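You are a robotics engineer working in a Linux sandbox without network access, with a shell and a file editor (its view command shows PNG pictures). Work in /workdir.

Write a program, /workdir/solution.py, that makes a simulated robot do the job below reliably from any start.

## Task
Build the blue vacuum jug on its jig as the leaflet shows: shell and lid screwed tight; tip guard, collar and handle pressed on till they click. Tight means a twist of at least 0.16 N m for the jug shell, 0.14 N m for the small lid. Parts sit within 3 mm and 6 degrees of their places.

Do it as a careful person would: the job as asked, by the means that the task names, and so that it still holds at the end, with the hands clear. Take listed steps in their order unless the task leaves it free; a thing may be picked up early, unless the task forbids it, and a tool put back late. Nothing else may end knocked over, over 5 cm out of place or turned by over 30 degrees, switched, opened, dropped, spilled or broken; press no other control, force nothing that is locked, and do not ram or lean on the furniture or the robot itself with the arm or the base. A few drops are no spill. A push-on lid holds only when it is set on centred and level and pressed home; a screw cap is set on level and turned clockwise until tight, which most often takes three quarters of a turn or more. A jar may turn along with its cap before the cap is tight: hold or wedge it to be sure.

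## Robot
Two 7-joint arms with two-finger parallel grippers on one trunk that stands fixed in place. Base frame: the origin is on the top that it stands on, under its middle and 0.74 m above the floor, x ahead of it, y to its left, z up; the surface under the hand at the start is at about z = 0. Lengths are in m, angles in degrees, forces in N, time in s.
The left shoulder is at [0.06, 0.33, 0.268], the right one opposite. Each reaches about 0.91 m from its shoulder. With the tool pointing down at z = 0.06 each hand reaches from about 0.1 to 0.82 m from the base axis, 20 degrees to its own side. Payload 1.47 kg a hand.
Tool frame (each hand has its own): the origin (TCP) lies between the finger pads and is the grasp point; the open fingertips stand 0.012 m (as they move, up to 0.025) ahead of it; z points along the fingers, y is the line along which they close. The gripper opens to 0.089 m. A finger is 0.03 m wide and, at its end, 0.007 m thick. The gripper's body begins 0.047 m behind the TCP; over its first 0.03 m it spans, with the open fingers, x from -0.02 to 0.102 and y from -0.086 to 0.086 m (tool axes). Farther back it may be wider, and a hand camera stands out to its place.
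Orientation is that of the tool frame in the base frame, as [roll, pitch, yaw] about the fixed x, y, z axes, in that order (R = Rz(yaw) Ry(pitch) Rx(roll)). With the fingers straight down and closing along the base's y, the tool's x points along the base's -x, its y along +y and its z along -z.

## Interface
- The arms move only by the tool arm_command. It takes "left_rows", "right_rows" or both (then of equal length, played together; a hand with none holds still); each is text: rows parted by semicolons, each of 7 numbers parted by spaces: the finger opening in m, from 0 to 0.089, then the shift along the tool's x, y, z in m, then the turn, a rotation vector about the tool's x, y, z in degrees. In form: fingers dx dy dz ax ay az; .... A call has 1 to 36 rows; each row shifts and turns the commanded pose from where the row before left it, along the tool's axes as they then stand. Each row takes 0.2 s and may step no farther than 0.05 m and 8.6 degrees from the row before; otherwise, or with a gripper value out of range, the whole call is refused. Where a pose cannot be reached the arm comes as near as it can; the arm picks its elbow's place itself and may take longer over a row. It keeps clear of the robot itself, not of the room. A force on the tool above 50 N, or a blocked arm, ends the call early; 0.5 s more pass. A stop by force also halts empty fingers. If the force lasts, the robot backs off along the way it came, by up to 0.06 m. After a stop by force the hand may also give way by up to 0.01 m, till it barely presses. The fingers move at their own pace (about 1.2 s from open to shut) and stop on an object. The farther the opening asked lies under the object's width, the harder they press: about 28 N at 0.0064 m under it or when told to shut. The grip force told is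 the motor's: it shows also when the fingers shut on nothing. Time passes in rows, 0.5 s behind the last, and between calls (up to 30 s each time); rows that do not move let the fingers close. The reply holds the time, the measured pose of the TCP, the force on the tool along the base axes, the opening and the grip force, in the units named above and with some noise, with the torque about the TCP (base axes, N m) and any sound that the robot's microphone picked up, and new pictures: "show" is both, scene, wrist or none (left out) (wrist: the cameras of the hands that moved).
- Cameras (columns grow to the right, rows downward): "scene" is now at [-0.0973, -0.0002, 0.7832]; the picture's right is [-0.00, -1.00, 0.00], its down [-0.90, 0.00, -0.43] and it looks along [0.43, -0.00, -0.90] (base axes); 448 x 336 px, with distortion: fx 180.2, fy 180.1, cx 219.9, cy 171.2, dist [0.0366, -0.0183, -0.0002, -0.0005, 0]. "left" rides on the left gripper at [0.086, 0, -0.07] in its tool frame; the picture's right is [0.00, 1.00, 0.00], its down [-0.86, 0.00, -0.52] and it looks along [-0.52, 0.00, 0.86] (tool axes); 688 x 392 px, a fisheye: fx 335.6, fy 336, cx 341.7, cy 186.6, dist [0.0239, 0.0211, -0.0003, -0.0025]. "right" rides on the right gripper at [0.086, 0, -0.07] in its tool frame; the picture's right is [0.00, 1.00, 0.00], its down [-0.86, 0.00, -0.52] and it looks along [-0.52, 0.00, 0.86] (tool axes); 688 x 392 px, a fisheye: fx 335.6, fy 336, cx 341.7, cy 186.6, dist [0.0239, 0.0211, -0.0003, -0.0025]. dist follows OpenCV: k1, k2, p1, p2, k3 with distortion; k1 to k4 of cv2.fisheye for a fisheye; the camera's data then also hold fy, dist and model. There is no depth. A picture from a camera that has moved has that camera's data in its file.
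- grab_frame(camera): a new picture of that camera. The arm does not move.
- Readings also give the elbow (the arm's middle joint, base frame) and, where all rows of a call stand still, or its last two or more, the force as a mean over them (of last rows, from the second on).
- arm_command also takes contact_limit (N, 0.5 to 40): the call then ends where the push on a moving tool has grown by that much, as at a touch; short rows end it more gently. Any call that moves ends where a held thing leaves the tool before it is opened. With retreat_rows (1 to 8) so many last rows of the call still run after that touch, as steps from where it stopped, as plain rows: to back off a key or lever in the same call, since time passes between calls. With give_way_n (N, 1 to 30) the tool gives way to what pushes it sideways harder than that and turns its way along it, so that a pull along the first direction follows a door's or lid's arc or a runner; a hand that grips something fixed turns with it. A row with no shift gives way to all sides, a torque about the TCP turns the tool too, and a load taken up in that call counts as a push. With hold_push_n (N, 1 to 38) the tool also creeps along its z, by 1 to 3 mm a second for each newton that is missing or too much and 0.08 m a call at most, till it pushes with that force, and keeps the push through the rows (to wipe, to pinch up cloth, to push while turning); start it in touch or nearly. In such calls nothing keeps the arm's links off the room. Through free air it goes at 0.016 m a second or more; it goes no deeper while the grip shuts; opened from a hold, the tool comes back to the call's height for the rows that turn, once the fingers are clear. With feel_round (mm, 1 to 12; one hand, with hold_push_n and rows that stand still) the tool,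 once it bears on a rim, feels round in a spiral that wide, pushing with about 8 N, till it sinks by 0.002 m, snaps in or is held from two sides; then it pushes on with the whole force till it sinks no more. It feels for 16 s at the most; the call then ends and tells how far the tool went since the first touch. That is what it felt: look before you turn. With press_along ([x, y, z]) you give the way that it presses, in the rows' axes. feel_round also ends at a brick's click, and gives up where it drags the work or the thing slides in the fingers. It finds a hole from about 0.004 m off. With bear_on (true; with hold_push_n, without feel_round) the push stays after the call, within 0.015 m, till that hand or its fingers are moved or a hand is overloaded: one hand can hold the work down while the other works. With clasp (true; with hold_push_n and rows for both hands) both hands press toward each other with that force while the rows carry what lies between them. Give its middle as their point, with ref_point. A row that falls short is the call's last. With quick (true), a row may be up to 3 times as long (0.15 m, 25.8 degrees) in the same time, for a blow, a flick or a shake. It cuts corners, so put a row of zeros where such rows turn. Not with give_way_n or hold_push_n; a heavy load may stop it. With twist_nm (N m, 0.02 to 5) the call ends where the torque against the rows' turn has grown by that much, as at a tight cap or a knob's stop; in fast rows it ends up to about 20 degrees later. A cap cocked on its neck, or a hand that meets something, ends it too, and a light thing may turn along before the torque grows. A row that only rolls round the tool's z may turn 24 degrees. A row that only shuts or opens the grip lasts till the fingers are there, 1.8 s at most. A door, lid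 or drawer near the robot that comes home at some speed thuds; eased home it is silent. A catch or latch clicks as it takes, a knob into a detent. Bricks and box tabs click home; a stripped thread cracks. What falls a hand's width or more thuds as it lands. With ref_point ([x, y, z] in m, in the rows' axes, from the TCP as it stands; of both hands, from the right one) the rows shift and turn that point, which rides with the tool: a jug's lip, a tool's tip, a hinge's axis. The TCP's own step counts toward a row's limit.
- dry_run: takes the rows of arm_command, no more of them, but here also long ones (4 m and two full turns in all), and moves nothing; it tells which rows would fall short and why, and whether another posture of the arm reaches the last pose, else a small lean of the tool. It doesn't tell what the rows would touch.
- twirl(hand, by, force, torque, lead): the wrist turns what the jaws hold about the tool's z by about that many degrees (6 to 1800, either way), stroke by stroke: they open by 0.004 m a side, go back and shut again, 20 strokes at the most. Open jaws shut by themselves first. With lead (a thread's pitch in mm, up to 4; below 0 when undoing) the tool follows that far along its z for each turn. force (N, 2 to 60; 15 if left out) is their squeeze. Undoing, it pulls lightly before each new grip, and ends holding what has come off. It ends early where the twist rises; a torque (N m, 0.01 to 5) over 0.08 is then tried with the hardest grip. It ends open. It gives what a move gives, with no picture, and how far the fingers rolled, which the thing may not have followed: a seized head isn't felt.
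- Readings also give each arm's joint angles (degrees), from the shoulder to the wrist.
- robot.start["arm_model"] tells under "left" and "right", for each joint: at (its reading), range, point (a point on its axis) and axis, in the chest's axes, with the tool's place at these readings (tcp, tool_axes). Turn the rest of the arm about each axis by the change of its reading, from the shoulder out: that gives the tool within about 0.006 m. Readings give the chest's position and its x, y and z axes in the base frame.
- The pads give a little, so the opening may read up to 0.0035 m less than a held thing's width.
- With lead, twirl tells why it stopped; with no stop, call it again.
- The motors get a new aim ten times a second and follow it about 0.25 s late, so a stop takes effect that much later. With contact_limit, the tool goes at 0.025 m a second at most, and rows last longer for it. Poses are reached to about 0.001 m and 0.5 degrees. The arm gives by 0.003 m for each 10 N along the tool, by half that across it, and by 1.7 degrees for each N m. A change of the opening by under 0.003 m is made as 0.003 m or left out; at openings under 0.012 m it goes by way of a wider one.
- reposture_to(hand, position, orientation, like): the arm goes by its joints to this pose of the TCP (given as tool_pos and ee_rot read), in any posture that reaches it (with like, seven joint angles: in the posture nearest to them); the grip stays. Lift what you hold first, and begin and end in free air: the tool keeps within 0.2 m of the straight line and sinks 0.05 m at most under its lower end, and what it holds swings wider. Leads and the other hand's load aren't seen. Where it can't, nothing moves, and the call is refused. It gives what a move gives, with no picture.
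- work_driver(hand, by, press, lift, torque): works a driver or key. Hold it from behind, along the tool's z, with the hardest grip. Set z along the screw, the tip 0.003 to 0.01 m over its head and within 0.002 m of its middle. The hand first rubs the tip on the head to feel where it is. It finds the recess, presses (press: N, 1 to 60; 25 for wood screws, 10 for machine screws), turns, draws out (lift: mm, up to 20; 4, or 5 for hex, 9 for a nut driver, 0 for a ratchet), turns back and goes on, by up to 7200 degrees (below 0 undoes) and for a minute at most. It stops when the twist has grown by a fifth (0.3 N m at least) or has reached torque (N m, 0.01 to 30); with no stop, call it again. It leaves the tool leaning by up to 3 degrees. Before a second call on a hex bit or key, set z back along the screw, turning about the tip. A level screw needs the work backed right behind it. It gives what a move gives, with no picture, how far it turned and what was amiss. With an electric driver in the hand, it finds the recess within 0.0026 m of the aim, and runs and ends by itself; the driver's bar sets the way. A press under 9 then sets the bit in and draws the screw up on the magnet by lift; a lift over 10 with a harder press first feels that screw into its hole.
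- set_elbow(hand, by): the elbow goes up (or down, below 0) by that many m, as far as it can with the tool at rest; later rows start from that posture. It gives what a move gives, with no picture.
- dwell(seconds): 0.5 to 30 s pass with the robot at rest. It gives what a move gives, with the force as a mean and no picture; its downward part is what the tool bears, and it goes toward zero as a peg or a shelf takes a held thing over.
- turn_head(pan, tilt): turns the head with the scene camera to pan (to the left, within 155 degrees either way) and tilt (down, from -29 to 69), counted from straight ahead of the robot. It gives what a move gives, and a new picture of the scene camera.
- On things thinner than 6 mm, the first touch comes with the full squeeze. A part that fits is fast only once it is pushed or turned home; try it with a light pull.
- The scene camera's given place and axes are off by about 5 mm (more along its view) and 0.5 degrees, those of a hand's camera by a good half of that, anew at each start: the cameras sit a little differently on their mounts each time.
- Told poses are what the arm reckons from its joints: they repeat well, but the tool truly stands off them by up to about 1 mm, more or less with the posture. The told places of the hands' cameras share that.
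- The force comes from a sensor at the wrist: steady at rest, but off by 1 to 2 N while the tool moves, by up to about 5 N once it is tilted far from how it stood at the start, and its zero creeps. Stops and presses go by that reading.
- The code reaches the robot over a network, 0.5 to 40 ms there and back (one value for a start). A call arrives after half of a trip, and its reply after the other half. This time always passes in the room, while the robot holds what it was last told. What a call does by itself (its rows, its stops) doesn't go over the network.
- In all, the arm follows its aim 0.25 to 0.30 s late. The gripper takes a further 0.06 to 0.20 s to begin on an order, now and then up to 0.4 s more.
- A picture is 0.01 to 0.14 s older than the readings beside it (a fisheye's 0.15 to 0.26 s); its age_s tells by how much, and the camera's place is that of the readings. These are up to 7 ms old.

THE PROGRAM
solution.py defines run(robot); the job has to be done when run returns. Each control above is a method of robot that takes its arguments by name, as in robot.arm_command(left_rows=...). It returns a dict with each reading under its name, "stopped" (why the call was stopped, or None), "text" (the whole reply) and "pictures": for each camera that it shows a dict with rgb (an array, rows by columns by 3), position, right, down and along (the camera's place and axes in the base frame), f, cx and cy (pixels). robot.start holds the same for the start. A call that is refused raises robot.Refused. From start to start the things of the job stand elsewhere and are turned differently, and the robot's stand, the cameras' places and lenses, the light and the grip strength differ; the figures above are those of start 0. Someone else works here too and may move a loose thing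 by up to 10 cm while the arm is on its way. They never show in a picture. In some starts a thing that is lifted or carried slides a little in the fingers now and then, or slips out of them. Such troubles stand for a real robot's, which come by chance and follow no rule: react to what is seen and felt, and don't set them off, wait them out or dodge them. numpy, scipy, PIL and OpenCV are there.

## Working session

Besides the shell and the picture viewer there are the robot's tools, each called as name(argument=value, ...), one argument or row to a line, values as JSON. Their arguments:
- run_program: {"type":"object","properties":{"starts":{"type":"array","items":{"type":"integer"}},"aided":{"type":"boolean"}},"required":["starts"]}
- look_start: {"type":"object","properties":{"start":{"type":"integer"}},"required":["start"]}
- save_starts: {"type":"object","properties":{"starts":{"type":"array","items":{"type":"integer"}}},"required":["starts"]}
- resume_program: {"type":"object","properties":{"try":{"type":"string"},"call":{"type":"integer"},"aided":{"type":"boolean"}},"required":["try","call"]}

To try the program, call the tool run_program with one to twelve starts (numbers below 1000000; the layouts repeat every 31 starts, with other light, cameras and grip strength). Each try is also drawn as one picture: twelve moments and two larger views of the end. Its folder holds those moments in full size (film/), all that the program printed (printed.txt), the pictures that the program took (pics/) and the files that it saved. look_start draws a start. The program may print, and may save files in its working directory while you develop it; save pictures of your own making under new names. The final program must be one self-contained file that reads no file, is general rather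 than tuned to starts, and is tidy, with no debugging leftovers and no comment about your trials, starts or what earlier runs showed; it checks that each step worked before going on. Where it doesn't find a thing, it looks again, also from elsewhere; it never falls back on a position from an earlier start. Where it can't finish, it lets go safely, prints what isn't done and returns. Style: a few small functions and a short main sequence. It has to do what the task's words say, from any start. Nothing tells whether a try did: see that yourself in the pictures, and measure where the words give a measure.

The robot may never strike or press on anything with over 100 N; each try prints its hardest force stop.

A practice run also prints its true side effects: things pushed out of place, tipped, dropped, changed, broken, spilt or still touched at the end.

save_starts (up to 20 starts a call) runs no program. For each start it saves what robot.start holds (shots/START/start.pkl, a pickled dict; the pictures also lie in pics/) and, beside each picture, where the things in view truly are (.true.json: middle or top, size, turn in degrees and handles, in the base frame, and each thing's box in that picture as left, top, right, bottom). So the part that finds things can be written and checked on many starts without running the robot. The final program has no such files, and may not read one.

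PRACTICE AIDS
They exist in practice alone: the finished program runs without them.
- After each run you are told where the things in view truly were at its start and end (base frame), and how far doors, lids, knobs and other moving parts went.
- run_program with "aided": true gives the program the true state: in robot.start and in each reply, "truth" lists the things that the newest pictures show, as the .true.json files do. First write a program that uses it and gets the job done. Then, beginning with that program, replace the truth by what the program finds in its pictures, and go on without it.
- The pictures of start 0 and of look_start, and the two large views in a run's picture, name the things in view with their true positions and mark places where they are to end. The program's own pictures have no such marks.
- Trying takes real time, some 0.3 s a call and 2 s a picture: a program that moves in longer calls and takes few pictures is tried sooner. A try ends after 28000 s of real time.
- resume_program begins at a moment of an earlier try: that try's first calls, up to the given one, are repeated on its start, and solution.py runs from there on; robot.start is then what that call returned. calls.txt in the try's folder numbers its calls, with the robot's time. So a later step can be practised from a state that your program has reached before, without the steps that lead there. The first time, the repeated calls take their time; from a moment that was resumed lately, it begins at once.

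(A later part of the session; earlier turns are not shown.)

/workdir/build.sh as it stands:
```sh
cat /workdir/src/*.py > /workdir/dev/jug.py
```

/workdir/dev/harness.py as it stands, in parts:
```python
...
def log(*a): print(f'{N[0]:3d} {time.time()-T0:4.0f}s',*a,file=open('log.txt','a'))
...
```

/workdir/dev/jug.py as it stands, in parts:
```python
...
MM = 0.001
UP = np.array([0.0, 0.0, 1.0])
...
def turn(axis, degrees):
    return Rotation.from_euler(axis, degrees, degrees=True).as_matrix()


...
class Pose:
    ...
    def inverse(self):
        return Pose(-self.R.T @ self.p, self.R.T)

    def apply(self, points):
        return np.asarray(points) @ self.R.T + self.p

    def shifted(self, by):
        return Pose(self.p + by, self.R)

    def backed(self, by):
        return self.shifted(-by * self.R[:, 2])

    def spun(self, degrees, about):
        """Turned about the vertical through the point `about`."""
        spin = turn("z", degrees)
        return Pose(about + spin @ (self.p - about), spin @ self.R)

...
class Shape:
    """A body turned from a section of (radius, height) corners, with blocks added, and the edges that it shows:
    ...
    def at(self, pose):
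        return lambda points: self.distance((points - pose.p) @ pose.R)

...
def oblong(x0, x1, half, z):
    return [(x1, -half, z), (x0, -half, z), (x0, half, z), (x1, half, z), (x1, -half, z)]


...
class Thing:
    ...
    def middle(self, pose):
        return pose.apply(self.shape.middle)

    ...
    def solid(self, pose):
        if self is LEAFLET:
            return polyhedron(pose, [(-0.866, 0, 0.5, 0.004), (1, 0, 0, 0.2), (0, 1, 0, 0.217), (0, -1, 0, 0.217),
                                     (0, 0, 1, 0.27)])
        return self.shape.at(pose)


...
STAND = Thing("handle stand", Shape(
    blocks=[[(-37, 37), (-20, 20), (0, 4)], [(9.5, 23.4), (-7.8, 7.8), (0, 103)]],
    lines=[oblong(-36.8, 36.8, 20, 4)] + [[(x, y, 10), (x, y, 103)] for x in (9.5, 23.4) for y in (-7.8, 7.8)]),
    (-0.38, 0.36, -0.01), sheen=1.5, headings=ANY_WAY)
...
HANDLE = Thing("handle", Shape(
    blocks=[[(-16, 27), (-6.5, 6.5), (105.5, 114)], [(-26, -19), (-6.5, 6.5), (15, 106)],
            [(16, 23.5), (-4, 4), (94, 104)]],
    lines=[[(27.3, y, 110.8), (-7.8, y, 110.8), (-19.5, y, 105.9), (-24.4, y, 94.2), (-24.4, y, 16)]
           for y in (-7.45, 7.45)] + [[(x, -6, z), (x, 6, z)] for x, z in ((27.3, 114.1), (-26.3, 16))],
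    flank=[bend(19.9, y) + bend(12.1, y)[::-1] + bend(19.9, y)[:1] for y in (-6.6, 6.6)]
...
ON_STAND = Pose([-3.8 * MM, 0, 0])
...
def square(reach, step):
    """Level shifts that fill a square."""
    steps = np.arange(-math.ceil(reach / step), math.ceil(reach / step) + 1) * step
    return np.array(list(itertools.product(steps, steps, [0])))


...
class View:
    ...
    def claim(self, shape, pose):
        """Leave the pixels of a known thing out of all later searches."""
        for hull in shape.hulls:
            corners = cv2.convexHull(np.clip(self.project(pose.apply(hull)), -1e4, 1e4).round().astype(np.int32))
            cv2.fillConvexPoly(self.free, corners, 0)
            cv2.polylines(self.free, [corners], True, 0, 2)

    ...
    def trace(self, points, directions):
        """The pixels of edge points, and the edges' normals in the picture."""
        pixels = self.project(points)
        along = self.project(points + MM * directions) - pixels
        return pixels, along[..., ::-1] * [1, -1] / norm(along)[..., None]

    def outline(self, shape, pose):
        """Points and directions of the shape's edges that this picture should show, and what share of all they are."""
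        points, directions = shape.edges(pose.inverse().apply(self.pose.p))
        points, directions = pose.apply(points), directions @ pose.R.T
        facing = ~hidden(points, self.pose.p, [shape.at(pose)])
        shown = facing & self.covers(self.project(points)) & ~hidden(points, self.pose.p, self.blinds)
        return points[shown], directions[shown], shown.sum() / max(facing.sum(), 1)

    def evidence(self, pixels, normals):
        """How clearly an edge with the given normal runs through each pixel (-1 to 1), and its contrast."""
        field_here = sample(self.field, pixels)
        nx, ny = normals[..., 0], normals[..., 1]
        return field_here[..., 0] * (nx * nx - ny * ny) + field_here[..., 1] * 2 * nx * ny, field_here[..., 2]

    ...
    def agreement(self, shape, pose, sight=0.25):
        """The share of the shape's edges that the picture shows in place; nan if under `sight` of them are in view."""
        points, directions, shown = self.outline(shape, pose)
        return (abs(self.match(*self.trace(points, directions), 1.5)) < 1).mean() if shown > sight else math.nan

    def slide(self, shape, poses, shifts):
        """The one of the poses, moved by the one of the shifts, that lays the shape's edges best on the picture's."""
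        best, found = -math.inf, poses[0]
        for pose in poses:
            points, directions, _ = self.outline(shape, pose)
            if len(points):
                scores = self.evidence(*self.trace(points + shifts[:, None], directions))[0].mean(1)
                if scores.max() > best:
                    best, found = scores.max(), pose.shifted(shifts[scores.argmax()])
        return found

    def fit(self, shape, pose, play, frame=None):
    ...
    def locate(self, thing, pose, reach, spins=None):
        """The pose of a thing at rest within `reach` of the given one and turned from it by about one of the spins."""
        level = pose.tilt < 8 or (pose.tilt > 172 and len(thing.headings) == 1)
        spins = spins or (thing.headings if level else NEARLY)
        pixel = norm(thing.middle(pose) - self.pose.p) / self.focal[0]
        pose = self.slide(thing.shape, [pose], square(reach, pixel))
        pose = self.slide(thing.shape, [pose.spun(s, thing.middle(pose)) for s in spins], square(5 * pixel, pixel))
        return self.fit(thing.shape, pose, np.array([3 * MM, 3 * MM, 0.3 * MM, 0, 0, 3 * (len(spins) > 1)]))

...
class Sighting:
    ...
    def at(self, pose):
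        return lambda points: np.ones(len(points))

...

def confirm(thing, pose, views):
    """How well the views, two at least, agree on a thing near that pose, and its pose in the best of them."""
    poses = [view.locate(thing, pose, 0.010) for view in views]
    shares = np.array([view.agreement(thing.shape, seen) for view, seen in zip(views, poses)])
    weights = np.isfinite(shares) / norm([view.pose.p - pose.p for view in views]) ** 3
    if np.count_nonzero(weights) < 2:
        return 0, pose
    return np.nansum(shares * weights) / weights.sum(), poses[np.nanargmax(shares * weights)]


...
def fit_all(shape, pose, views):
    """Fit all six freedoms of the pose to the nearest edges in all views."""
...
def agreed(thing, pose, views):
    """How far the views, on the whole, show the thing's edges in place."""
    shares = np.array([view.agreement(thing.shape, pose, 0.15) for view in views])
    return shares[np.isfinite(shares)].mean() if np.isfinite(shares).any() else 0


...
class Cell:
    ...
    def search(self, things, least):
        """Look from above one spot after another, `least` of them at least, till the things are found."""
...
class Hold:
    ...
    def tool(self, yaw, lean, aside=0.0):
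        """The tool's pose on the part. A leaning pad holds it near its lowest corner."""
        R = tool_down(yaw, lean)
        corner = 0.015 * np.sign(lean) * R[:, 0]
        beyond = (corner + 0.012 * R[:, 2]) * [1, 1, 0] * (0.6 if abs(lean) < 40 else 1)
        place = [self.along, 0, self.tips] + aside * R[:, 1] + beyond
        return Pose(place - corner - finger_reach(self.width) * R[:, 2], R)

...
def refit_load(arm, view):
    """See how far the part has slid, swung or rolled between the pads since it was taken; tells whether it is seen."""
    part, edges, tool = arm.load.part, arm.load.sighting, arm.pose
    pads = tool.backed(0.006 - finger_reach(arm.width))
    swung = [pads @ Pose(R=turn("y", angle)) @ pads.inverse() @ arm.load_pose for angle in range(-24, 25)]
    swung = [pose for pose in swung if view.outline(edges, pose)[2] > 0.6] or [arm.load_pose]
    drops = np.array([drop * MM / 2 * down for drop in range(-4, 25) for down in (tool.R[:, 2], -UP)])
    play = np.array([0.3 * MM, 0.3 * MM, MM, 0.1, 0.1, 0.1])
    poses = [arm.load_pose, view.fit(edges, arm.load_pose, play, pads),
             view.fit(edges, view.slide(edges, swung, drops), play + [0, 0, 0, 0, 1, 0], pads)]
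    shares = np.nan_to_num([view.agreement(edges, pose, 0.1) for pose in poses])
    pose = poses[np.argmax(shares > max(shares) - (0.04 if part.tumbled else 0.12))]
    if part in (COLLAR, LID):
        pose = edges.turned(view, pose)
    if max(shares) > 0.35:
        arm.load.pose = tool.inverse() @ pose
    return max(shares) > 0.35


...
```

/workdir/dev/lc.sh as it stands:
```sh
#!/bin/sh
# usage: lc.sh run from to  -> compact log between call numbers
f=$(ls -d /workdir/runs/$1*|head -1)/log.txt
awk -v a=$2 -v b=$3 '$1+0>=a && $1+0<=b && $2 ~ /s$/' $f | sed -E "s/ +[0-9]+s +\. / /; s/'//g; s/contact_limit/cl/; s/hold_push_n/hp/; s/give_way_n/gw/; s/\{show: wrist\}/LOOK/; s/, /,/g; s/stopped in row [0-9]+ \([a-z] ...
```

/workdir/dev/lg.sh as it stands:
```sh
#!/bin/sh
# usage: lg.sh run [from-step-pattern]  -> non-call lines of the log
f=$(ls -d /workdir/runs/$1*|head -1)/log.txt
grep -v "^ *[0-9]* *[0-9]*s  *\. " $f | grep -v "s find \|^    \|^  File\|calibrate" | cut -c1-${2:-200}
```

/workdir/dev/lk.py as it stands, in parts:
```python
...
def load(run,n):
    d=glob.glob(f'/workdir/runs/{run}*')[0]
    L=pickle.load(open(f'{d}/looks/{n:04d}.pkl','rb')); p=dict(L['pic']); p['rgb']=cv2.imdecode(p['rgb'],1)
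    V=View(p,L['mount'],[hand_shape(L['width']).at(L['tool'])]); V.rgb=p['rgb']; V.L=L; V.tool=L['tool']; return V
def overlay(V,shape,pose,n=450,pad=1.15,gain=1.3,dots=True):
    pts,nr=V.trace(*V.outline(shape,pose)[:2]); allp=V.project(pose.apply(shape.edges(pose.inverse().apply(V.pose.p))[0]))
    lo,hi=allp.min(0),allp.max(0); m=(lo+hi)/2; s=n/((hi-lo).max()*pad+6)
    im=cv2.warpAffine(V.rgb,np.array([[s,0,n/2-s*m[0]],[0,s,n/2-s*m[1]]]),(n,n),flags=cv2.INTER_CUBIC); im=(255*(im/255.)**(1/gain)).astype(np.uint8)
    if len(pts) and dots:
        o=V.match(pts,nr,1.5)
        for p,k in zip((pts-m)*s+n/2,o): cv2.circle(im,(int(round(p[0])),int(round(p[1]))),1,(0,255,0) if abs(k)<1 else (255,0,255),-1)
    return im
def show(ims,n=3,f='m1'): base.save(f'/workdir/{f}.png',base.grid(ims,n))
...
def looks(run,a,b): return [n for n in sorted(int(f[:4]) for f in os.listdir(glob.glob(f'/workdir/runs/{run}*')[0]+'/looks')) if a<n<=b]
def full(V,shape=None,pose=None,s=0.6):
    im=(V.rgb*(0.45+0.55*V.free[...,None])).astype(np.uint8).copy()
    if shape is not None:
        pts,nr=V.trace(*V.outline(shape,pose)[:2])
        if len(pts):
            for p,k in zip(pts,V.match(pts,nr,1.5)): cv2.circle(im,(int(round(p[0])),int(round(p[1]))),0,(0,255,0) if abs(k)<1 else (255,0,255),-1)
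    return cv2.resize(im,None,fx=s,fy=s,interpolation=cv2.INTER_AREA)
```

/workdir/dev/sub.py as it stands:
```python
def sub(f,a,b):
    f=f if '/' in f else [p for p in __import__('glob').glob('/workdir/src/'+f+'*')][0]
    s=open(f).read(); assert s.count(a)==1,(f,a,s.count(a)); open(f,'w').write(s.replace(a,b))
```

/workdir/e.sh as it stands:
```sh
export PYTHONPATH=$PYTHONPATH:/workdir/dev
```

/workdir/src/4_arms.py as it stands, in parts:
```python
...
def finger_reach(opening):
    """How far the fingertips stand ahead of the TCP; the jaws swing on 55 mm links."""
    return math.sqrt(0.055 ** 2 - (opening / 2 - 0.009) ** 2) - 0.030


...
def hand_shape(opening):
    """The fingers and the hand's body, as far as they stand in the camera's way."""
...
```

```bash
cd /workdir; . ./e.sh; for s in 320 322; do echo "=== $s"; sh dev/lg.sh 078_start$s 165 | sed -n '/DROP/,$p' | grep -v '\[0.0, 0.0, 0.0, 0.0\]' | head -64; done
```

```text
=== 320
106  240s DROP handle travel [ 0.354 -0.209  0.258] 0.061
106  240s PRINT injected travel
123  268s scan handle at [ 0.36 -0.19  0.02] h0.16 [0.5, 0.4, 0.24, 0.0] [ 388.2 -182.3    6.9] t90.0 y29.5 | err [ 2.4  0.8 -1.1] truth t90 y29.0
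136  293s scan handle at [ 0.36 -0.13 -0.  ] h0.015 [0.51, 0.51, 0.51, 0.51] [ 387.8 -182.7    7.6] t90.5 y29.6 | err [ 2.   0.5 -0.9] truth t90 y29.0
138  298s recover handle [ 387.8 -182.7    8.6] t90.5 y29.6
138  299s PRINT moving the handle to a free place
138  299s take handle right lean 45 rest 0 0 cost 9.0 [ 96.  16. -30. 134. -31.  65. 148.]
143  307s close_look handle [0.58, 0.64] [ 387.7 -182.1    8.6] t90.5 y29.4 | err [2.1 1.1 0. ] truth t90 y29.0
147  312s close_look handle [0.41, 0.52] [ 387.7 -183.     8.6] t90.5 y29.4 | err [2.  0.2 0. ] truth t90 y29.0
167  355s scan handle at [ 0.41 -0.2   0.07] h0.015 [0.13, 0.0, 0.0, 0.0] [ 410.4 -206.6   60. ] t1.6 y91.0 | err [-2.9 -6.4 -1.5] truth t1 y89.0
170  364s watch_load False [ 412.7 -201.    59.9] t0.1 y90.1
171  366s refit handle [0.4, 0.6, 0.65] moved [ 0.1 -0.2  0.4] [-0.  0.  0.] | err [-0.6  1.1 -2. ] truth t1 y89.0
175  373s lower 7.3
178  381s lower 7.6
182  386s lower 7.6
185  395s lower 7.5
189  400s lower 7.5
192  408s lower 7.6
196  414s lower 7.6
199  422s lower 7.5
202  427s lower -2.2
205  431s restage handle True [ 412.6 -201.2    0. ] t0.0 y90.0
209  436s take handle left lean 0 rest 0 0 cost 0.0 [ 56.  33.   0.  77.  -0.  70. -34.]
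213  443s close_look handle [0.77, 0.97] [ 413. -201.    0.] t0.0 y90.1 | err [-3.  -0.  -0.5] truth t0 y90.0
217  447s close_look handle [0.9, 0.91] [ 413.  -200.9    0. ] t0.0 y90.1 | err [-3.   0.1 -0.5] truth t0 y90.0
222  455s TAKEN from stand 1
224  458s DROP handle lift [ 0.412 -0.201  0.06 ] 0.031
224  458s PRINT injected lift
242  483s scan handle at [ 0.41 -0.2   0.02] h0.16 [0.49, 0.24, 0.19, 0.18] [ 410.7 -238.5    6.7] t89.8 y-32.6 | err [ 0.9 -0.8 -1.1] truth t90 y-32.0
255  504s scan handle at [ 0.38 -0.29 -0.  ] h0.015 [0.55, 0.55, 0.54, 0.54] [ 411.3 -237.9    6. ] t89.5 y-32.5 | err [ 1.6 -0.2 -1.4] truth t90 y-32.0
257  509s recover handle [ 411.3 -237.9    7.4] t89.5 y-32.5
257  510s PRINT moving the handle to a free place
257  510s take handle right lean 35 rest 0 0 cost 8.9 [ -43.   -7.    0.  169.   69.   60. -159.]
262  517s close_look handle [0.59, 0.61] [ 410.5 -238.6    7.4] t89.5 y-32.4 | err [ 0.9 -1.1 -0. ] truth t90 y-32.0
266  522s close_look handle [0.62, 0.64] [ 411.  -237.6    7.4] t89.5 y-32.4 | err [ 1.5 -0.1 -0. ] truth t90 y-32.0
281  550s scan handle at [ 0.41 -0.2   0.07] h0.015 [] None 
283  555s watch_load False [ 412.5 -201.2   59.5] t0.3 y89.9
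284  557s refit handle [0.07, 0.43, 0.57] moved [-1.  -0.2  7.7] [ 0.  -2.8  0. ] | err [ 4.7 -0.5 -7.6] truth t3 y91.0
288  563s lower 1.1
291  566s restage handle True [ 413.  -200.9    0. ] t0.0 y90.1
295  570s take handle left lean 0 rest 0 0 cost 0.0 [ 56.  33.   0.  77.  -0.  70. -34.]
299  576s close_look handle [0.22, 0.47] [ 413.3 -206.2    0. ] t0.0 y89.8 | err [61.3 37.8 56.5] truth t90 y-149.0
303  580s close_look handle [0.32, 0.32] [ 413.3 -206.2    0. ] t0.0 y89.8 | err [61.3 37.8 56.5] truth t90 y-149.0
306  583s PRINT the fingers stand at 8.4 mm, not at 14.9
324  608s scan handle at [ 0.41 -0.21  0.02] h0.16 [0.45, 0.0, 0.0, 0.0] [ 316.9 -189.1    9.3] t91.4 y-148.6 | err [-1.6 -0.2 -0.3] truth t90 y-149.0
337  627s scan handle at [ 0.35 -0.24 -0.  ] h0.015 [0.48, 0.48, 0.48, 0.48] [ 317.9 -189.4    6.7] t89.7 y-148.4 | err [-0.3 -0.4 -1. ] truth t90 y-149.0
339  632s recover handle [ 317.9 -189.4    8. ] t89.7 y-148.4
339  633s restage handle False [ 317.9 -189.4    8. ] t89.7 y-148.4
342  639s PRINT drawing the handle into the open
360  666s scan handle at [ 0.35 -0.24  0.02] h0.16 [0.47, 0.46, 0.21, 0.19] [ 318.7 -213.5    7.9] t90.9 y-149.2 | err [-1.3 -0.9 -1.1] truth t90 y-149.0
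373  687s scan handle at [ 0.35 -0.26 -0.  ] h0.015 [0.49, 0.49, 0.48, 0.48] [ 319.1 -213.6    6.7] t90.1 y-149.1 | err [-0.8 -0.9 -1.4] truth t90 y-149.0
375  692s recover handle [ 319.1 -213.6    8.2] t90.1 y-149.1
375  693s PRINT moving the handle to a free place
375  693s take handle right lean 35 rest 0 0 cost 9.0 [ -47.   31.   30.  119.   20.   78. -147.]
380  699s close_look handle [0.62, 0.67] [ 318.8 -214.3    8.2] t90.1 y-148.8 | err [-0.8 -1.5  0. ] truth t90 y-149.0
384  703s close_look handle [0.54, 0.7] [ 318.4 -213.     8.2] t90.1 y-148.8 | err [-1.2 -0.2  0. ] truth t90 y-149.0
405  743s scan handle at [ 0.41 -0.21  0.07] h0.015 [0.13, 0.07, 0.0, 0.0] [ 412.7 -196.5   64. ] t6.1 y86.4 | err [-3.2  3.   0.1] truth t6 y89.0
407  750s watch_load False [ 413.1 -206.    60. ] t0.1 y90.0
408  752s refit handle [0.25, 0.19, 0.44] moved [-7.1 -0.1 -0.4] [ -0. -17.   0.] | err [-4.1 -0.2  0.5] truth t6 y89.0
420  783s scan handle at [ 0.41 -0.21  0.08] h0.015 [0.29, 0.24, 0.17, 0.0] [ 437.2 -200.2   63.9] t20.4 y88.3 | err [-2.8  1.3  0.4] truth t20 y89.0
422  790s watch_load True [ 437.2 -200.2   63.9] t20.4 y88.3
426  796s lower 4.3
429  800s restage handle True [ 413.3 -206.2    0. ] t0.0 y89.8
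444  822s scan handle at [ 0.41 -0.21  0.02] h0.16 [0.43, 0.43, 0.0, 0.0] [ 348.7 -287.8    9.8] t91.0 y-133.8 | err [-0.9 -1.2  0.6] truth t90 y-134.0
=== 322
120  289s DROP handle travel [ 0.362 -0.13   0.129] 0.069
120  289s PRINT injected travel
137  314s scan handle at [ 0.36 -0.12  0.02] h0.16 [0.48, 0.26, 0.22, 0.19] [ 361.1 -106.2    1. ] t85.8 y10.1 | err [ 1.4  0.2 -2.3] truth t90 y10.0
150  338s scan handle at [ 0.35 -0.05 -0.  ] h0.015 [0.56, 0.56, 0.56, 0.0] [ 362.8 -106.5    6.8] t90.0 y10.4 | err [ 2.2 -0.  -1.2] truth t90 y10.0
152  344s recover handle [ 362.8 -106.5    7.8] t90.0 y10.4
152  344s PRINT moving the handle to a free place
152  344s take handle right lean 45 rest 0 0 cost 9.0 [ 67.  34.   0. 100. -24.  86. 157.]
157  352s close_look handle [0.51, 0.56] [ 362.6 -106.7    7.8] t90.0 y9.9 | err [ 2.6 -0.2 -0.2] truth t90 y10.0
162  357s close_look handle [0.39, 0.37] [ 362.  -106.9    7.8] t90.0 y9.9 | err [ 1.9 -0.3 -0.2] truth t90 y10.0
183  400s scan handle at [ 0.41 -0.1   0.08] h0.015 [0.24, 0.24, 0.17, 0.04] [ 399.  -137.5   65.3] t5.8 y-123.0 | err [-13.6 -41.9   2.5] truth t2 y89.0
186  408s watch_load False [ 413.5 -101.4   60.5] t0.1 y90.2
187  410s refit handle [0.21, 0.32, 0.47] moved [-1.  -0.1  6.8] [ 0.  -2.9 -0. ] | err [-5.5  0.2 -5.9] truth t2 y89.0
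191  416s lower 3.4
194  424s lower 3.6
197  427s restage handle True [ 413.7 -101.5    0. ] t0.0 y90.0
201  432s take handle left lean 0 rest 0 0 cost 0.0 [ 50.  17.   0. 101.   0.  62. -40.]
205  438s close_look handle [0.23, 0.35] [ 413.7 -101.5    0. ] t0.0 y90.0 | err [-6.3 -8.5 -5.5] truth t25 y80.0
205  438s PRINT it is not where it was
219  460s scan handle at [ 0.41 -0.1   0.02] h0.16 [0.14, 0.13, 0.13, 0.12] [387.9  54.6  89. ] t122.1 y34.9 | err [-81.4 171.2 -15.2] truth t25 y80.0
249  510s scan handle at [0.58 0.01 0.02] h0.16 [0.07, 0.0, 0.0, 0.0] [449.6  76.5  93. ] t137.7 y83.8 | err [-12.6 159.6 -24.7] truth t25 y80.0
263  534s scan handle at [ 0.36 -0.3   0.02] h0.16 [0.07, 0.0, 0.0, 0.0] [ 434.1 -470.4   27.6] t90.5 y92.1 | err [ -50.4 -377.8  -43. ] truth t25 y80.0
276  557s scan handle at [ 0.58 -0.3   0.02] h0.16 [0.13, 0.12, 0.1, 0.09] [ 680.2 -223.7   49.5] t89.8 y-179.8 | err [260.3 -66.2 -20.4] truth t25 y80.0
302  599s scan handle at [ 0.12 -0.3   0.02] h0.16 [] None 
330  642s scan handle at [0.12 0.31 0.02] h0.16 [] None 
341  658s scan handle at [0.36 0.62 0.02] h0.16 [0.11, 0.1, 0.0, 0.0] [266.5 782.3  28.2] t91.0 y-92.5 | err [-218.   876.6  -42.9] truth t25 y80.0
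354  677s scan handle at [0.58 0.62 0.02] h0.16 [0.06, 0.0, 0.0, 0.0] [706.2 666.6  28.5] t90.5 y-172.4 | err [285.9 695.1 -42. ] truth t25 y80.0
368  701s scan handle at [0.12 0.62 0.02] h0.16 [0.18, 0.0, 0.0, 0.0] [-21.3 811.6  20.4] t84.8 y89.3 | err [-377.3  899.1  -43.8] truth t25 y80.0
370  707s scan handle at [0.04 0.81 0.  ] h0.015 [] None 
370  707s recover TROUBLE the handle is not found []
370  707s PRINT the handle is not found
381  725s scan handle at [ 0.41 -0.1   0.02] h0.16 [0.17, 0.16, 0.13, 0.0] [432.4 -58.9  13.8] t29.8 y79.0 | err [ 0.6  4.3 -0.2] truth t25 y80.0
394  749s scan handle at [ 0.42 -0.09  0.01] h0.015 [0.17, 0.15, 0.15, 0.13] [430.1 -62.3  13.3] t27.8 y80.1 | err [-0.3  2.4  0.4] truth t25 y80.0
423  801s scan handle at [0.58 0.01 0.02] h0.16 [0.08, 0.06, 0.0, 0.0] [455.9  78.5 108.4] t137.8 y77.3 | err [ -6.8 164.5  -9.4] truth t25 y80.0
437  823s scan handle at [ 0.36 -0.3   0.02] h0.16 [0.13, 0.12, 0.09, 0.0] [ 438.6 -466.1   26.9] t91.2 y93.3 | err [ -45.9 -374.1  -44.4] truth t25 y80.0
450  845s scan handle at [ 0.58 -0.3   0.02] h0.16 [0.18, 0.15, 0.12, 0.09] [ 706.1 -184.8   26. ] t90.7 y169.0 | err [286.3 -27.3 -44.8] truth t25 y80.0
487  905s scan handle at [ 0.12 -0.3   0.02] h0.16 [] None 
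515  951s scan handle at [0.12 0.31 0.02] h0.16 [] None 
526  969s scan handle at [0.36 0.62 0.02] h0.16 [0.11, 0.0, 0.0, 0.0] [422.2 784.8  29. ] t90.9 y-92.6 | err [-62.3 878.8 -42. ] truth t25 y80.0
539  992s scan handle at [0.58 0.62 0.02] h0.16 [0.0, 0.0, 0.0, -0.0] [722.3 701.3  20. ] t92.8 y-0.3 | err [303.3 729.8 -53.1] truth t25 y80.0
553 1015s scan handle at [0.12 0.62 0.02] h0.16 [0.13, 0.11, 0.0, 0.0] [ 98.7 779.1  30.2] t92.9 y-96.5 | err [-385.6  874.8  -43.1] truth t25 y80.0
555 1020s recover handle [430.1 -62.3  13.3] t27.8 y80.1
555 1020s take handle right lean 0 rest 0 0 cost 0.0 [ 22. -23.   0. 153.  36.  36.  96.]
559 1026s close_look handle [0.63, 0.7] [432.7 -68.2  13.3] t27.8 y77.2 | err [ 1.  -3.   0.4] truth t25 y80.0
563 1031s close_look handle [0.42, 0.66] [432.5 -67.1  13.3] t27.8 y77.2 | err [ 0.8 -1.8  0.4] truth t25 y80.0
568 1038s TAKEN from stand 1
570 1042s DROP handle lift [ 0.432 -0.066  0.074] -0.002
570 1042s PRINT injected lift
588 1070s scan handle at [ 0.42 -0.09  0.02] h0.16 [0.47, 0.23, 0.0, 0.0] [347.1 -51.1   7.9] t90.6 y170.7 | err [-1.3  0.3 -0.8] truth t90 y170.0
601 1093s scan handle at [ 0.34 -0.11 -0.  ] h0.015 [0.59, 0.59, 0.59, 0.59] [347.6 -50.6   7.3] t90.0 y171.1 | err [-0.4  0.7 -0.7] truth t90 y170.0
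603 1098s recover handle [347.6 -50.6   7.6] t90.0 y171.1
603 1099s PRINT moving the handle to a free place
603 1099s take handle right lean 45 rest 0 0 cost 8.9 [   6.   -8.    0.  163.   78.   44. -143.]
608 1105s close_look handle [0.53, 0.56] [347.3 -50.3   7.6] t90.0 y171.0 | err [-0.8  1.  -0.3] truth t90 y170.0
612 1110s close_look handle [0.5, 0.5] [347.1 -50.1   7.6] t90.0 y171.0 | err [-1.   1.2 -0.3] truth t90 y170.0
631 1145s scan handle at [ 0.41 -0.1   0.08] h0.015 [0.17, 0.16, 0.16, 0.03] [ 417.4 -101.    61.3] t2.2 y79.8 | err [ 2.9 -1.4 -1.3] truth t2 y89.0
634 1152s watch_load False [ 413.7 -101.4   60.6] t0.2 y90.1
635 1154s refit handle [0.47, 0.47, 0.68] moved [-0.   0.1  3.2] [-0.  0. -0.] | err [-2.6  0.3 -4.1] truth t2 y89.0
640 1161s lower 5.4
643 1168s lower -1.9
646 1171s restage handle True [ 413.7 -101.5    0. ] t0.0 y90.0
650 1176s take handle left lean 0 rest 0 0 cost 0.0 [ 50.  17.   0. 101.   0.  62. -40.]
654 1181s close_look handle [0.24, 0.99] [ 413.6 -101.3    0. ] t0.0 y87.6 | err [-0.4 -0.3 -0.5] truth t0 y88.0
659 1185s close_look handle [0.57, 0.96] [ 413.2 -101.5    0. ] t0.0 y87.6 | err [-0.8 -0.5 -0.5] truth t0 y88.0
664 1194s TAKEN from stand 2
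```

```bash
cd /workdir; . ./e.sh; cat > /tmp/a.py <<'E'
from lk import *
ims=[]
for run,a,b in (('078_start320',156,168),('078_start320',392,406),('078_start322',170,184)):
    ns=looks(run,a,b); print(ns)
    for n in ns[-3:]:
        V=load(run,n); ims.append(full(V,s=0.62))
show(ims,3)
E
python /tmp/a.py
```

```text
[161, 167]
[399, 405]
[177, 183]
```

View /workdir/m1.png

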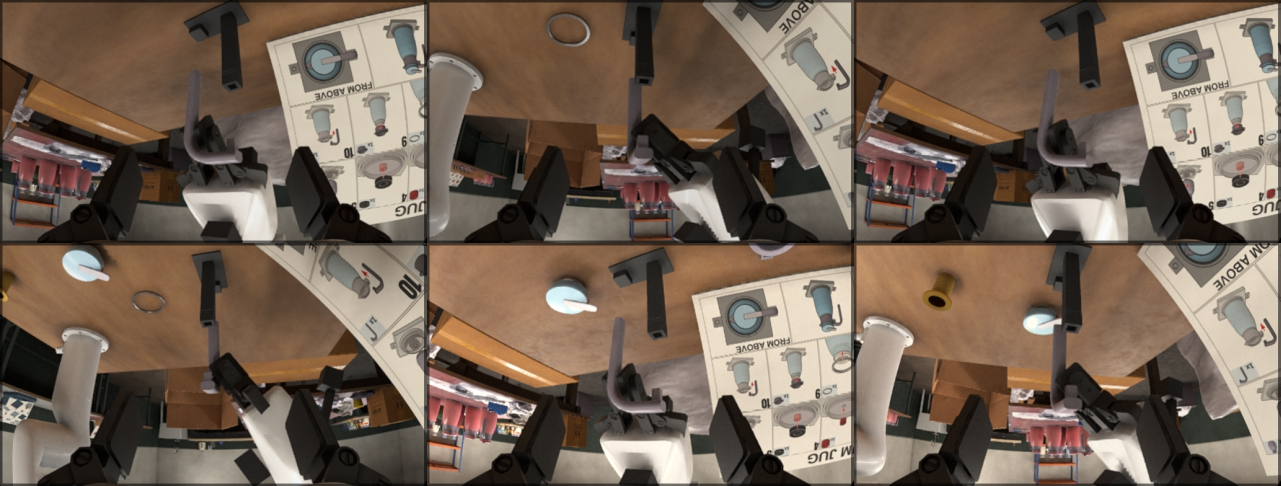

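```bash
cd /workdir; . ./e.sh; sed -n 80,213p src/1_geometry.py
```

```text
        return heading(self.R[:, 0])

    @property
    def angle(self):
        return math.degrees(Rotation.from_matrix(self.R).magnitude())

    @property
    def tilt(self):
        return math.degrees(math.acos(np.clip(self.R[2, 2], -1, 1)))


def cylinder(pose, radius, low, high):
    """Distance function of a cylinder along the z axis of `pose`."""
    def distance(points):
        local = (points - pose.p) @ pose.R
        side = np.hypot(local[..., 0], local[..., 1]) - radius
        end = np.maximum(low - local[..., 2], local[..., 2] - high)
        return np.where((side > 0) & (end > 0), np.hypot(side, end), np.maximum(side, end))
    return distance


def polyhedron(pose, faces):
    """Distance function of the solid behind faces given as (normal x, y, z, offset)."""
    faces = np.array(faces, float)
    return lambda points: ((points - pose.p) @ pose.R @ faces[:, :3].T - faces[:, 3]).max(-1)


def nudged(pose, by):
    """The pose shifted (m) and turned (degrees) about its own origin, along and about the outer axes."""
    return Pose(pose.p + by[:3], Rotation.from_rotvec(by[3:], degrees=True).as_matrix() @ pose.R)


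def circle(radius, height, count):
    angles = np.arange(count) * 2 * math.pi / count
    return np.column_stack([radius * np.cos(angles), radius * np.sin(angles), np.full(count, height)])


def globe(count):
    """Directions spread evenly over the sphere."""
    heights, angles = np.linspace(-1, 1, 2 * count + 1)[1::2], 2.4 * np.arange(count)
    return np.column_stack([np.sqrt(1 - heights ** 2) * trig(angles) for trig in (np.cos, np.sin)] + [heights])


class Shape:
    """A body turned from a section of (radius, height) corners, with blocks added, and the edges that it shows:
    round rims (radius, height) and lines through points, or the `flank` lines from along its y. All are in mm."""

    CELL, MARGIN, SIDES = 0.25 * MM, 0.09, globe(200)

    def __init__(self, section=(), rims=(), blocks=(), lines=(), flank=()):
        self.section = np.array(section, float).reshape(-1, 2) * MM
        self.blocks = np.array(blocks, float).reshape(-1, 3, 2) * MM
        self.marks, self.flank = self.dotted(lines), self.dotted(flank)
        self.marks += [(p * MM, np.cross(UP, p) / r) for r, z in rims for p in circle(r, z, int(12 + 2 * r))]
        self.hulls = [np.array(list(itertools.product(*block))) for block in self.blocks]
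        self.hulls += [np.array([p for p, _ in self.marks])] if self.marks else []
        self.radius = max([*self.section[:, 0], *norm(np.vstack(self.hulls)[:, :2])])
        self.height = np.vstack(self.hulls)[:, 2].max()
        self.middle = self.height / 2 * UP
        if len(self.section):
            self.hulls.append(np.vstack([circle(r, z, 24) for r, z in self.section]))
            cells = np.round((self.section + [0, self.MARGIN]) / self.CELL).astype(np.int32)
            solid = cv2.fillPoly(np.zeros((cells.max(0) + int(self.MARGIN / self.CELL))[::-1], np.uint8), [cells], 1)
            outer, inner = (cv2.distanceTransform(m, cv2.DIST_L2, cv2.DIST_MASK_PRECISE) for m in (1 - solid, solid))
            self.table = (outer - inner) * self.CELL

    @staticmethod
    def steps(a, b):
        count = int(np.clip(norm(b - a) / 0.0025, 1, 30))
        return (np.arange(count) + 0.5) / count

    def dotted(self, lines):
        strokes = [(np.array(a) * MM, np.array(b) * MM) for line in lines for a, b in zip(line, line[1:])]
        return [(a + t * (b - a), (b - a) / norm(b - a)) for a, b in strokes for t in self.steps(a, b)]

    def distance(self, points):
        """Signed distance of points given in the body's own frame."""
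        least = np.full(points.shape[:-1], np.inf)
        if len(self.section):
            cell = np.stack([points[..., 2] + self.MARGIN, norm(points[..., :2])], -1) / self.CELL
            inside = np.clip(cell + 0.5, 0, np.array(self.table.shape) - 1).astype(int)
            least = self.table[inside[..., 0], inside[..., 1]] + np.maximum(0, norm(cell - inside) - 1) * self.CELL
        for block in self.blocks:
            beyond = np.maximum(block[:, 0] - points, points - block[:, 1])
            least = np.minimum(least, norm(np.maximum(beyond, 0)) + np.minimum(beyond.max(-1), 0))
        return least

    def at(self, pose):
        return lambda points: self.distance((points - pose.p) @ pose.R)

    def edges(self, eye):
        """Points and directions of the edges and of the outline as seen from `eye` (own frame)."""
        found = list(self.flank if self.flank and abs(eye[1]) > 0.5 * norm(eye - self.middle) else self.marks)
        for (r, z), side in zip(self.section, np.roll(self.section, -1, 0) - self.section):
            for t in self.steps(0, side) if side[1] > 0.3 * norm(side) and r > 0 else []:
                radius, height = r + t * side[0], z + t * side[1]
                cosine = (radius + side[0] / side[1] * (eye[2] - height)) / max(norm(eye[:2]), 1e-6)
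                for sign in (-1, 1) if abs(cosine) < 1 else ():
                    angle = math.atan2(eye[1], eye[0]) + sign * math.acos(cosine)
                    out = np.array([math.cos(angle), math.sin(angle), 0])
                    found.append((radius * out + height * UP, (side[0] * out + side[1] * UP) / norm(side)))
        return np.array(found).transpose(1, 0, 2)

    @cached_property
    def aspects(self):
        """For each of the SIDES, some of the edge points seen from it (about the middle) with their directions,
        and how many such points there are in all."""
        picks, counts = [], []
        for side in self.SIDES:
            eye = self.middle + 0.25 * side
            points, directions = self.edges(eye)
            shown = np.flatnonzero(~hidden(points, eye, [self.distance]))
            pick = shown[np.linspace(0, len(shown) - 1, 48).astype(int)]
            picks.append([points[pick] - self.middle, directions[pick]])
            counts.append(len(shown))
        return np.float32(picks), np.array(counts)

    def depth(self, turns):
        """How far the body reaches down from its middle, for each of the orientations."""
        return -(turns[..., 2, :] @ (np.vstack(self.hulls) - self.middle).T).min(-1)


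def hidden(points, eye, solids):
    """Which points have one of the solids between them and the eye."""
    blocked, lengths = np.zeros(len(points), bool), norm(eye - points)
    for solid in solids:
        rays, along = np.arange(len(points)), np.full(len(points), 1.2 * MM)
        while len(rays):
            gaps = solid(points[rays] + (eye - points[rays]) * (along / lengths[rays])[:, None])
            blocked[rays[gaps < -0.5 * MM]] = True
            along = along + np.maximum(gaps, 0.3 * MM + 0.02 * along)
            going = ~blocked[rays] & (along < lengths[rays] - 0.02)
            rays, along = rays[going], along[going]
    return blocked
```

```bash
cd /workdir; . ./e.sh; cat > /tmp/a.py <<'E'
from lk import *
ims=[]
S2=Shape(blocks=[[(-37, 37), (-20, 20), (0, 4)], [(9.5, 23.4), (-7.8, 7.8), (0, 103)]],
    lines=[oblong(-36.8, 36.8, 20, 4)] + [[(x, y, 10), (x, y, 103)] for x in (9.5, 23.4) for y in (-7.8, 7.8)]+[oblong(-33,-19,7.8,15)])
for run,n in (('078_start320',161),('078_start320',167),('078_start322',177),('078_start322',183)):
    V=load(run,n); st=V.L['where']['handle stand']
    ims.append(overlay(V,S2,st,n=420,gain=1.9))
V=load('078_start321',283); print(V.L['where']['handle stand'].p, V.L['where']['handle'].p)
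ims.append(cv2.resize(overlay(V,S2,V.L['where']['handle stand'],n=420,pad=1.6,gain=1.9),(420,420)))
V=load('078_start321',150); ims.append(overlay(V,HANDLE.shape,V.L['where']['handle'],n=420,pad=1.6,gain=1.9))
show(ims,3)
E
python /tmp/a.py; sh dev/lc.sh 078_start321 283 286 190
```

```text
[ 0.4148 -0.2473  0.    ] [ 0.406  -0.3257  0.008 ]
283 arm l 1 LOOK 502.9 [0.4761,-0.2612,0.0883] [179.4,-15.1,-121.8] q-76.0 F [0.2,-0.1,0.1] M [0.0,0.01,0.0] w 0.0208 0.1 
283 544s close_look handle [0.52,0.52] [ 406.1 -325.7 8. ] t90.2 y147.5 | err [-0.3 -0.3 -0.2] truth t90 y148.0
284 arm l 1 504.7 [0.4754,-0.2615,0.0831] [179.4,-15.1,-122.3] q-76.5 F [0.3,0.0,0.3] M [-0.02,0.05,0.0] w 0.0208 0.1 
285 arm l 6 {cl: 8} 507.3 [0.471,-0.2688,0.0428] [178.9,-15.2,-122.6] q-76.8 F [3.6,0.9,-1.1] M [-0.06,0.12,-0.2] w 0.0204 0.1 ["TOUCH
285 547s restage TROUBLE the fingers met something beside it [0.52,0.52]
285 547s PRINT the fingers met something beside it
286 arm l 3 508.5 [0.4708,-0.2676,0.0552] [179.0,-15.2,-122.5] q-76.6 F [3.0,-0.9,-1.2] M [-0.01,0.11,-0.07] w 0.0204 0.1 
```

View /workdir/m1.png

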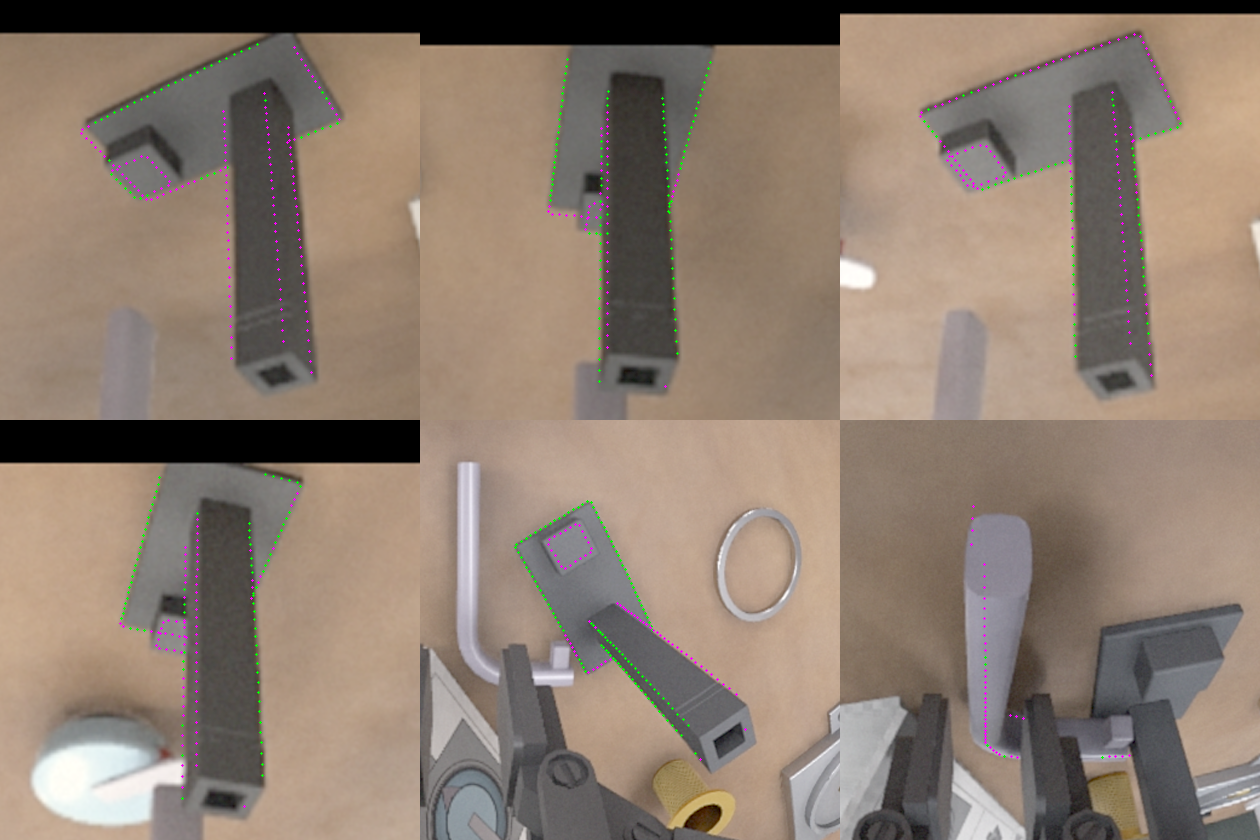

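```bash
cd /workdir; . ./e.sh; cat > /tmp/p.py <<'E'
from sub import sub
sub('3','''    def slide(self, shape, poses, shifts):
        """The one of the poses, moved by the one of the shifts, that lays the shape's edges best on the picture's."""
        best, found = -math.inf, poses[0]
        for pose in poses:
            points, directions, _ = self.outline(shape, pose)
            if len(points):
                scores = self.evidence(*self.trace(points + shifts[:, None], directions))[0].mean(1)
                if scores.max() > best:
                    best, found = scores.max(), pose.shifted(shifts[scores.argmax()])
        return found
''','''    def support(self, shape, pose, shifts):
        """For each shift of the pose, how clearly the picture has edges where the shape's would be."""
        points, directions, _ = self.outline(shape, pose)
        return self.evidence(*self.trace(points + shifts[:, None], directions))[0].sum(1) / max(len(points), 1)
''')
sub('3','''        pose = self.slide(thing.shape, [pose], square(reach, pixel))
        pose = self.slide(thing.shape, [pose.spun(s, thing.middle(pose)) for s in spins], square(5 * pixel, pixel))
''','''        pose = slide(thing.shape, [pose], square(reach, pixel), [self])
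        pose = slide(thing.shape, [pose.spun(s, thing.middle(pose)) for s in spins], square(5 * pixel, pixel), [self])
''')
sub('3','''def confirm(thing, pose, views):''','''def slide(shape, poses, shifts, views):
    """The one of the poses, moved by the one of the shifts, that lays the shape's edges best on the pictures'."""
    scores = np.array([sum(view.support(shape, pose, shifts) for view in views) for pose in poses])
    index, shift = np.unravel_index(scores.argmax(), scores.shape)
    return poses[index].shifted(shifts[shift]) if scores.max() > 0 else poses[0]


def confirm(thing, pose, views):''')
sub('7','view.slide(edges, swung, drops)','slide(edges, swung, drops, [view])')
sub('2','''[(9.5, 23.4), (-7.8, 7.8), (0, 103)]],''','''[(9.5, 23.4), (-7.8, 7.8), (0, 103)], [(-34, -18), (-9, 9), (0, 14)]],''')
E
python /tmp/p.py && sh build.sh; grep -n "\.slide(" src/*.py dev/harness.py dev/lk.py; cat > /tmp/a.py <<'E'
from lk import *
import time,re
def holder_pose(run,n):
    d=glob.glob(f'/workdir/runs/{run}*')[0]; side=load(run,n).L['side']; o='l' if side=='right' else 'r'
    last=None
    for l in open(d+'/log.txt'):
        if int(l.split()[0])>n: break
        m=re.search(r'\. \w+ (\w) .*? \d+\.\d \[(.*?)\] \[(.*?)\] .* w (\S+)',l)
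        if m and m.group(1)==o: last=m
    f=lambda s:np.array(s.split(','),float)
    return Pose(f(last.group(2)),turn('xyz',f(last.group(3)))),float(last.group(4))
for run,a,b in (('078_start320',156,168),('078_start320',392,406),('078_start320',409,421),('078_start322',170,184),('078_start322',620,632)):
    ns=looks(run,a,b); Vs=[load(run,n) for n in ns]; tool,w=holder_pose(run,ns[0])
    d=glob.glob(f'/workdir/runs/{run}*')[0]
    m=[re.search(r'watch_load \w+ \[(.*?)\] t(\S+) y(\S+)',l) for l in open(d+'/log.txt') if 'watch_load' in l and int(l.split()[0])>=b-1][0]
    stand=Vs[0].L['where']['handle stand']; pose=(stand@ON_STAND).shifted(0.06*UP)
    for V in Vs: V.claim(hand_shape(V.L['width']),V.tool); V.blinds+=[hand_shape(w).at(tool),STAND.solid(stand)]
    t=time.time()
    pads=tool.backed(0.006-finger_reach(w))
    swung=[pads@Pose(R=turn('y',x))@pads.inverse()@pose for x in range(-24,25,2)]
    shifts=np.array(list(itertools.product(range(-10,11),range(-3,4),range(-10,11))))*MM@tool.R.T
    p=fit_all(HANDLE.shape,slide(HANDLE.shape,swung,shifts,Vs),Vs)
    s=fit_all(STAND.shape,slide(STAND.shape,[stand],square(0.008,0.0007),Vs),Vs)
    T=Vs[-1].L['truth']['jug handle']; top=np.array([0.0165,0,0.1])
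    print(ns,round(time.time()-t,1),'err',((p.apply([0,0,.0645])-T['centre'])*1000).round(1),f't{p.tilt:.1f} y{p.yaw:.1f} truth',T['tilt'],T['yaw'],[round(V.agreement(HANDLE.shape,p,.1),2) for V in Vs],'stand',(s.apply(top)*1000).round(1),(stand.apply(top)*1000).round(1),round(agreed(STAND,s,Vs),2),round(s.tilt,1))
E
python /tmp/a.py
```

```text
[161, 167] 3.1 err [-3.9  1.8  0.3] t2.2 y91.1 truth 1 89.0 [np.float64(0.57), np.float64(0.78)] stand [ 412.6 -179.7   99.9] [ 412.5 -180.9  100. ] 0.79 0.7
[399, 405] 2.7 err [-4.1  0.2 -3.5] t1.9 y89.2 truth 6 89.0 [np.float64(0.23), np.float64(0.73)] stand [ 412.7 -179.4   99. ] [ 413.4 -185.9  100. ] 0.78 0.5
[414, 420] 2.7 err [-4.  -0.3  0.1] t17.6 y88.1 truth 20 89.0 [np.float64(0.27), np.float64(0.63)] stand [ 412.7 -179.5   99.5] [ 413.4 -185.9  100. ] 0.8 0.2
[177, 183] 2.7 err [-1.1 -0.4 -1.7] t1.8 y89.3 truth 2 89.0 [np.float64(0.44), np.float64(0.69)] stand [414.4 -81.1 101.1] [413.7 -81.2 100. ] 0.84 0.5
[625, 631] 2.8 err [-1.2 -0.9 -1.9] t1.8 y89.2 truth 2 89.0 [np.float64(0.46), np.float64(0.7)] stand [414.1 -81.  100.9] [413.7 -81.2 100. ] 0.84 0.5
```

```bash
cd /workdir; . ./e.sh; cat >> /tmp/a.py <<'E'
    if a in (392,409,170): IM=globals().get('IM',[])+[overlay(V,HANDLE.shape,p,n=400,gain=1.9) for V in Vs]
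show(IM[::2]+IM[1::2],3)
E
python /tmp/a.py >/dev/null
```

```text
(no output)
```

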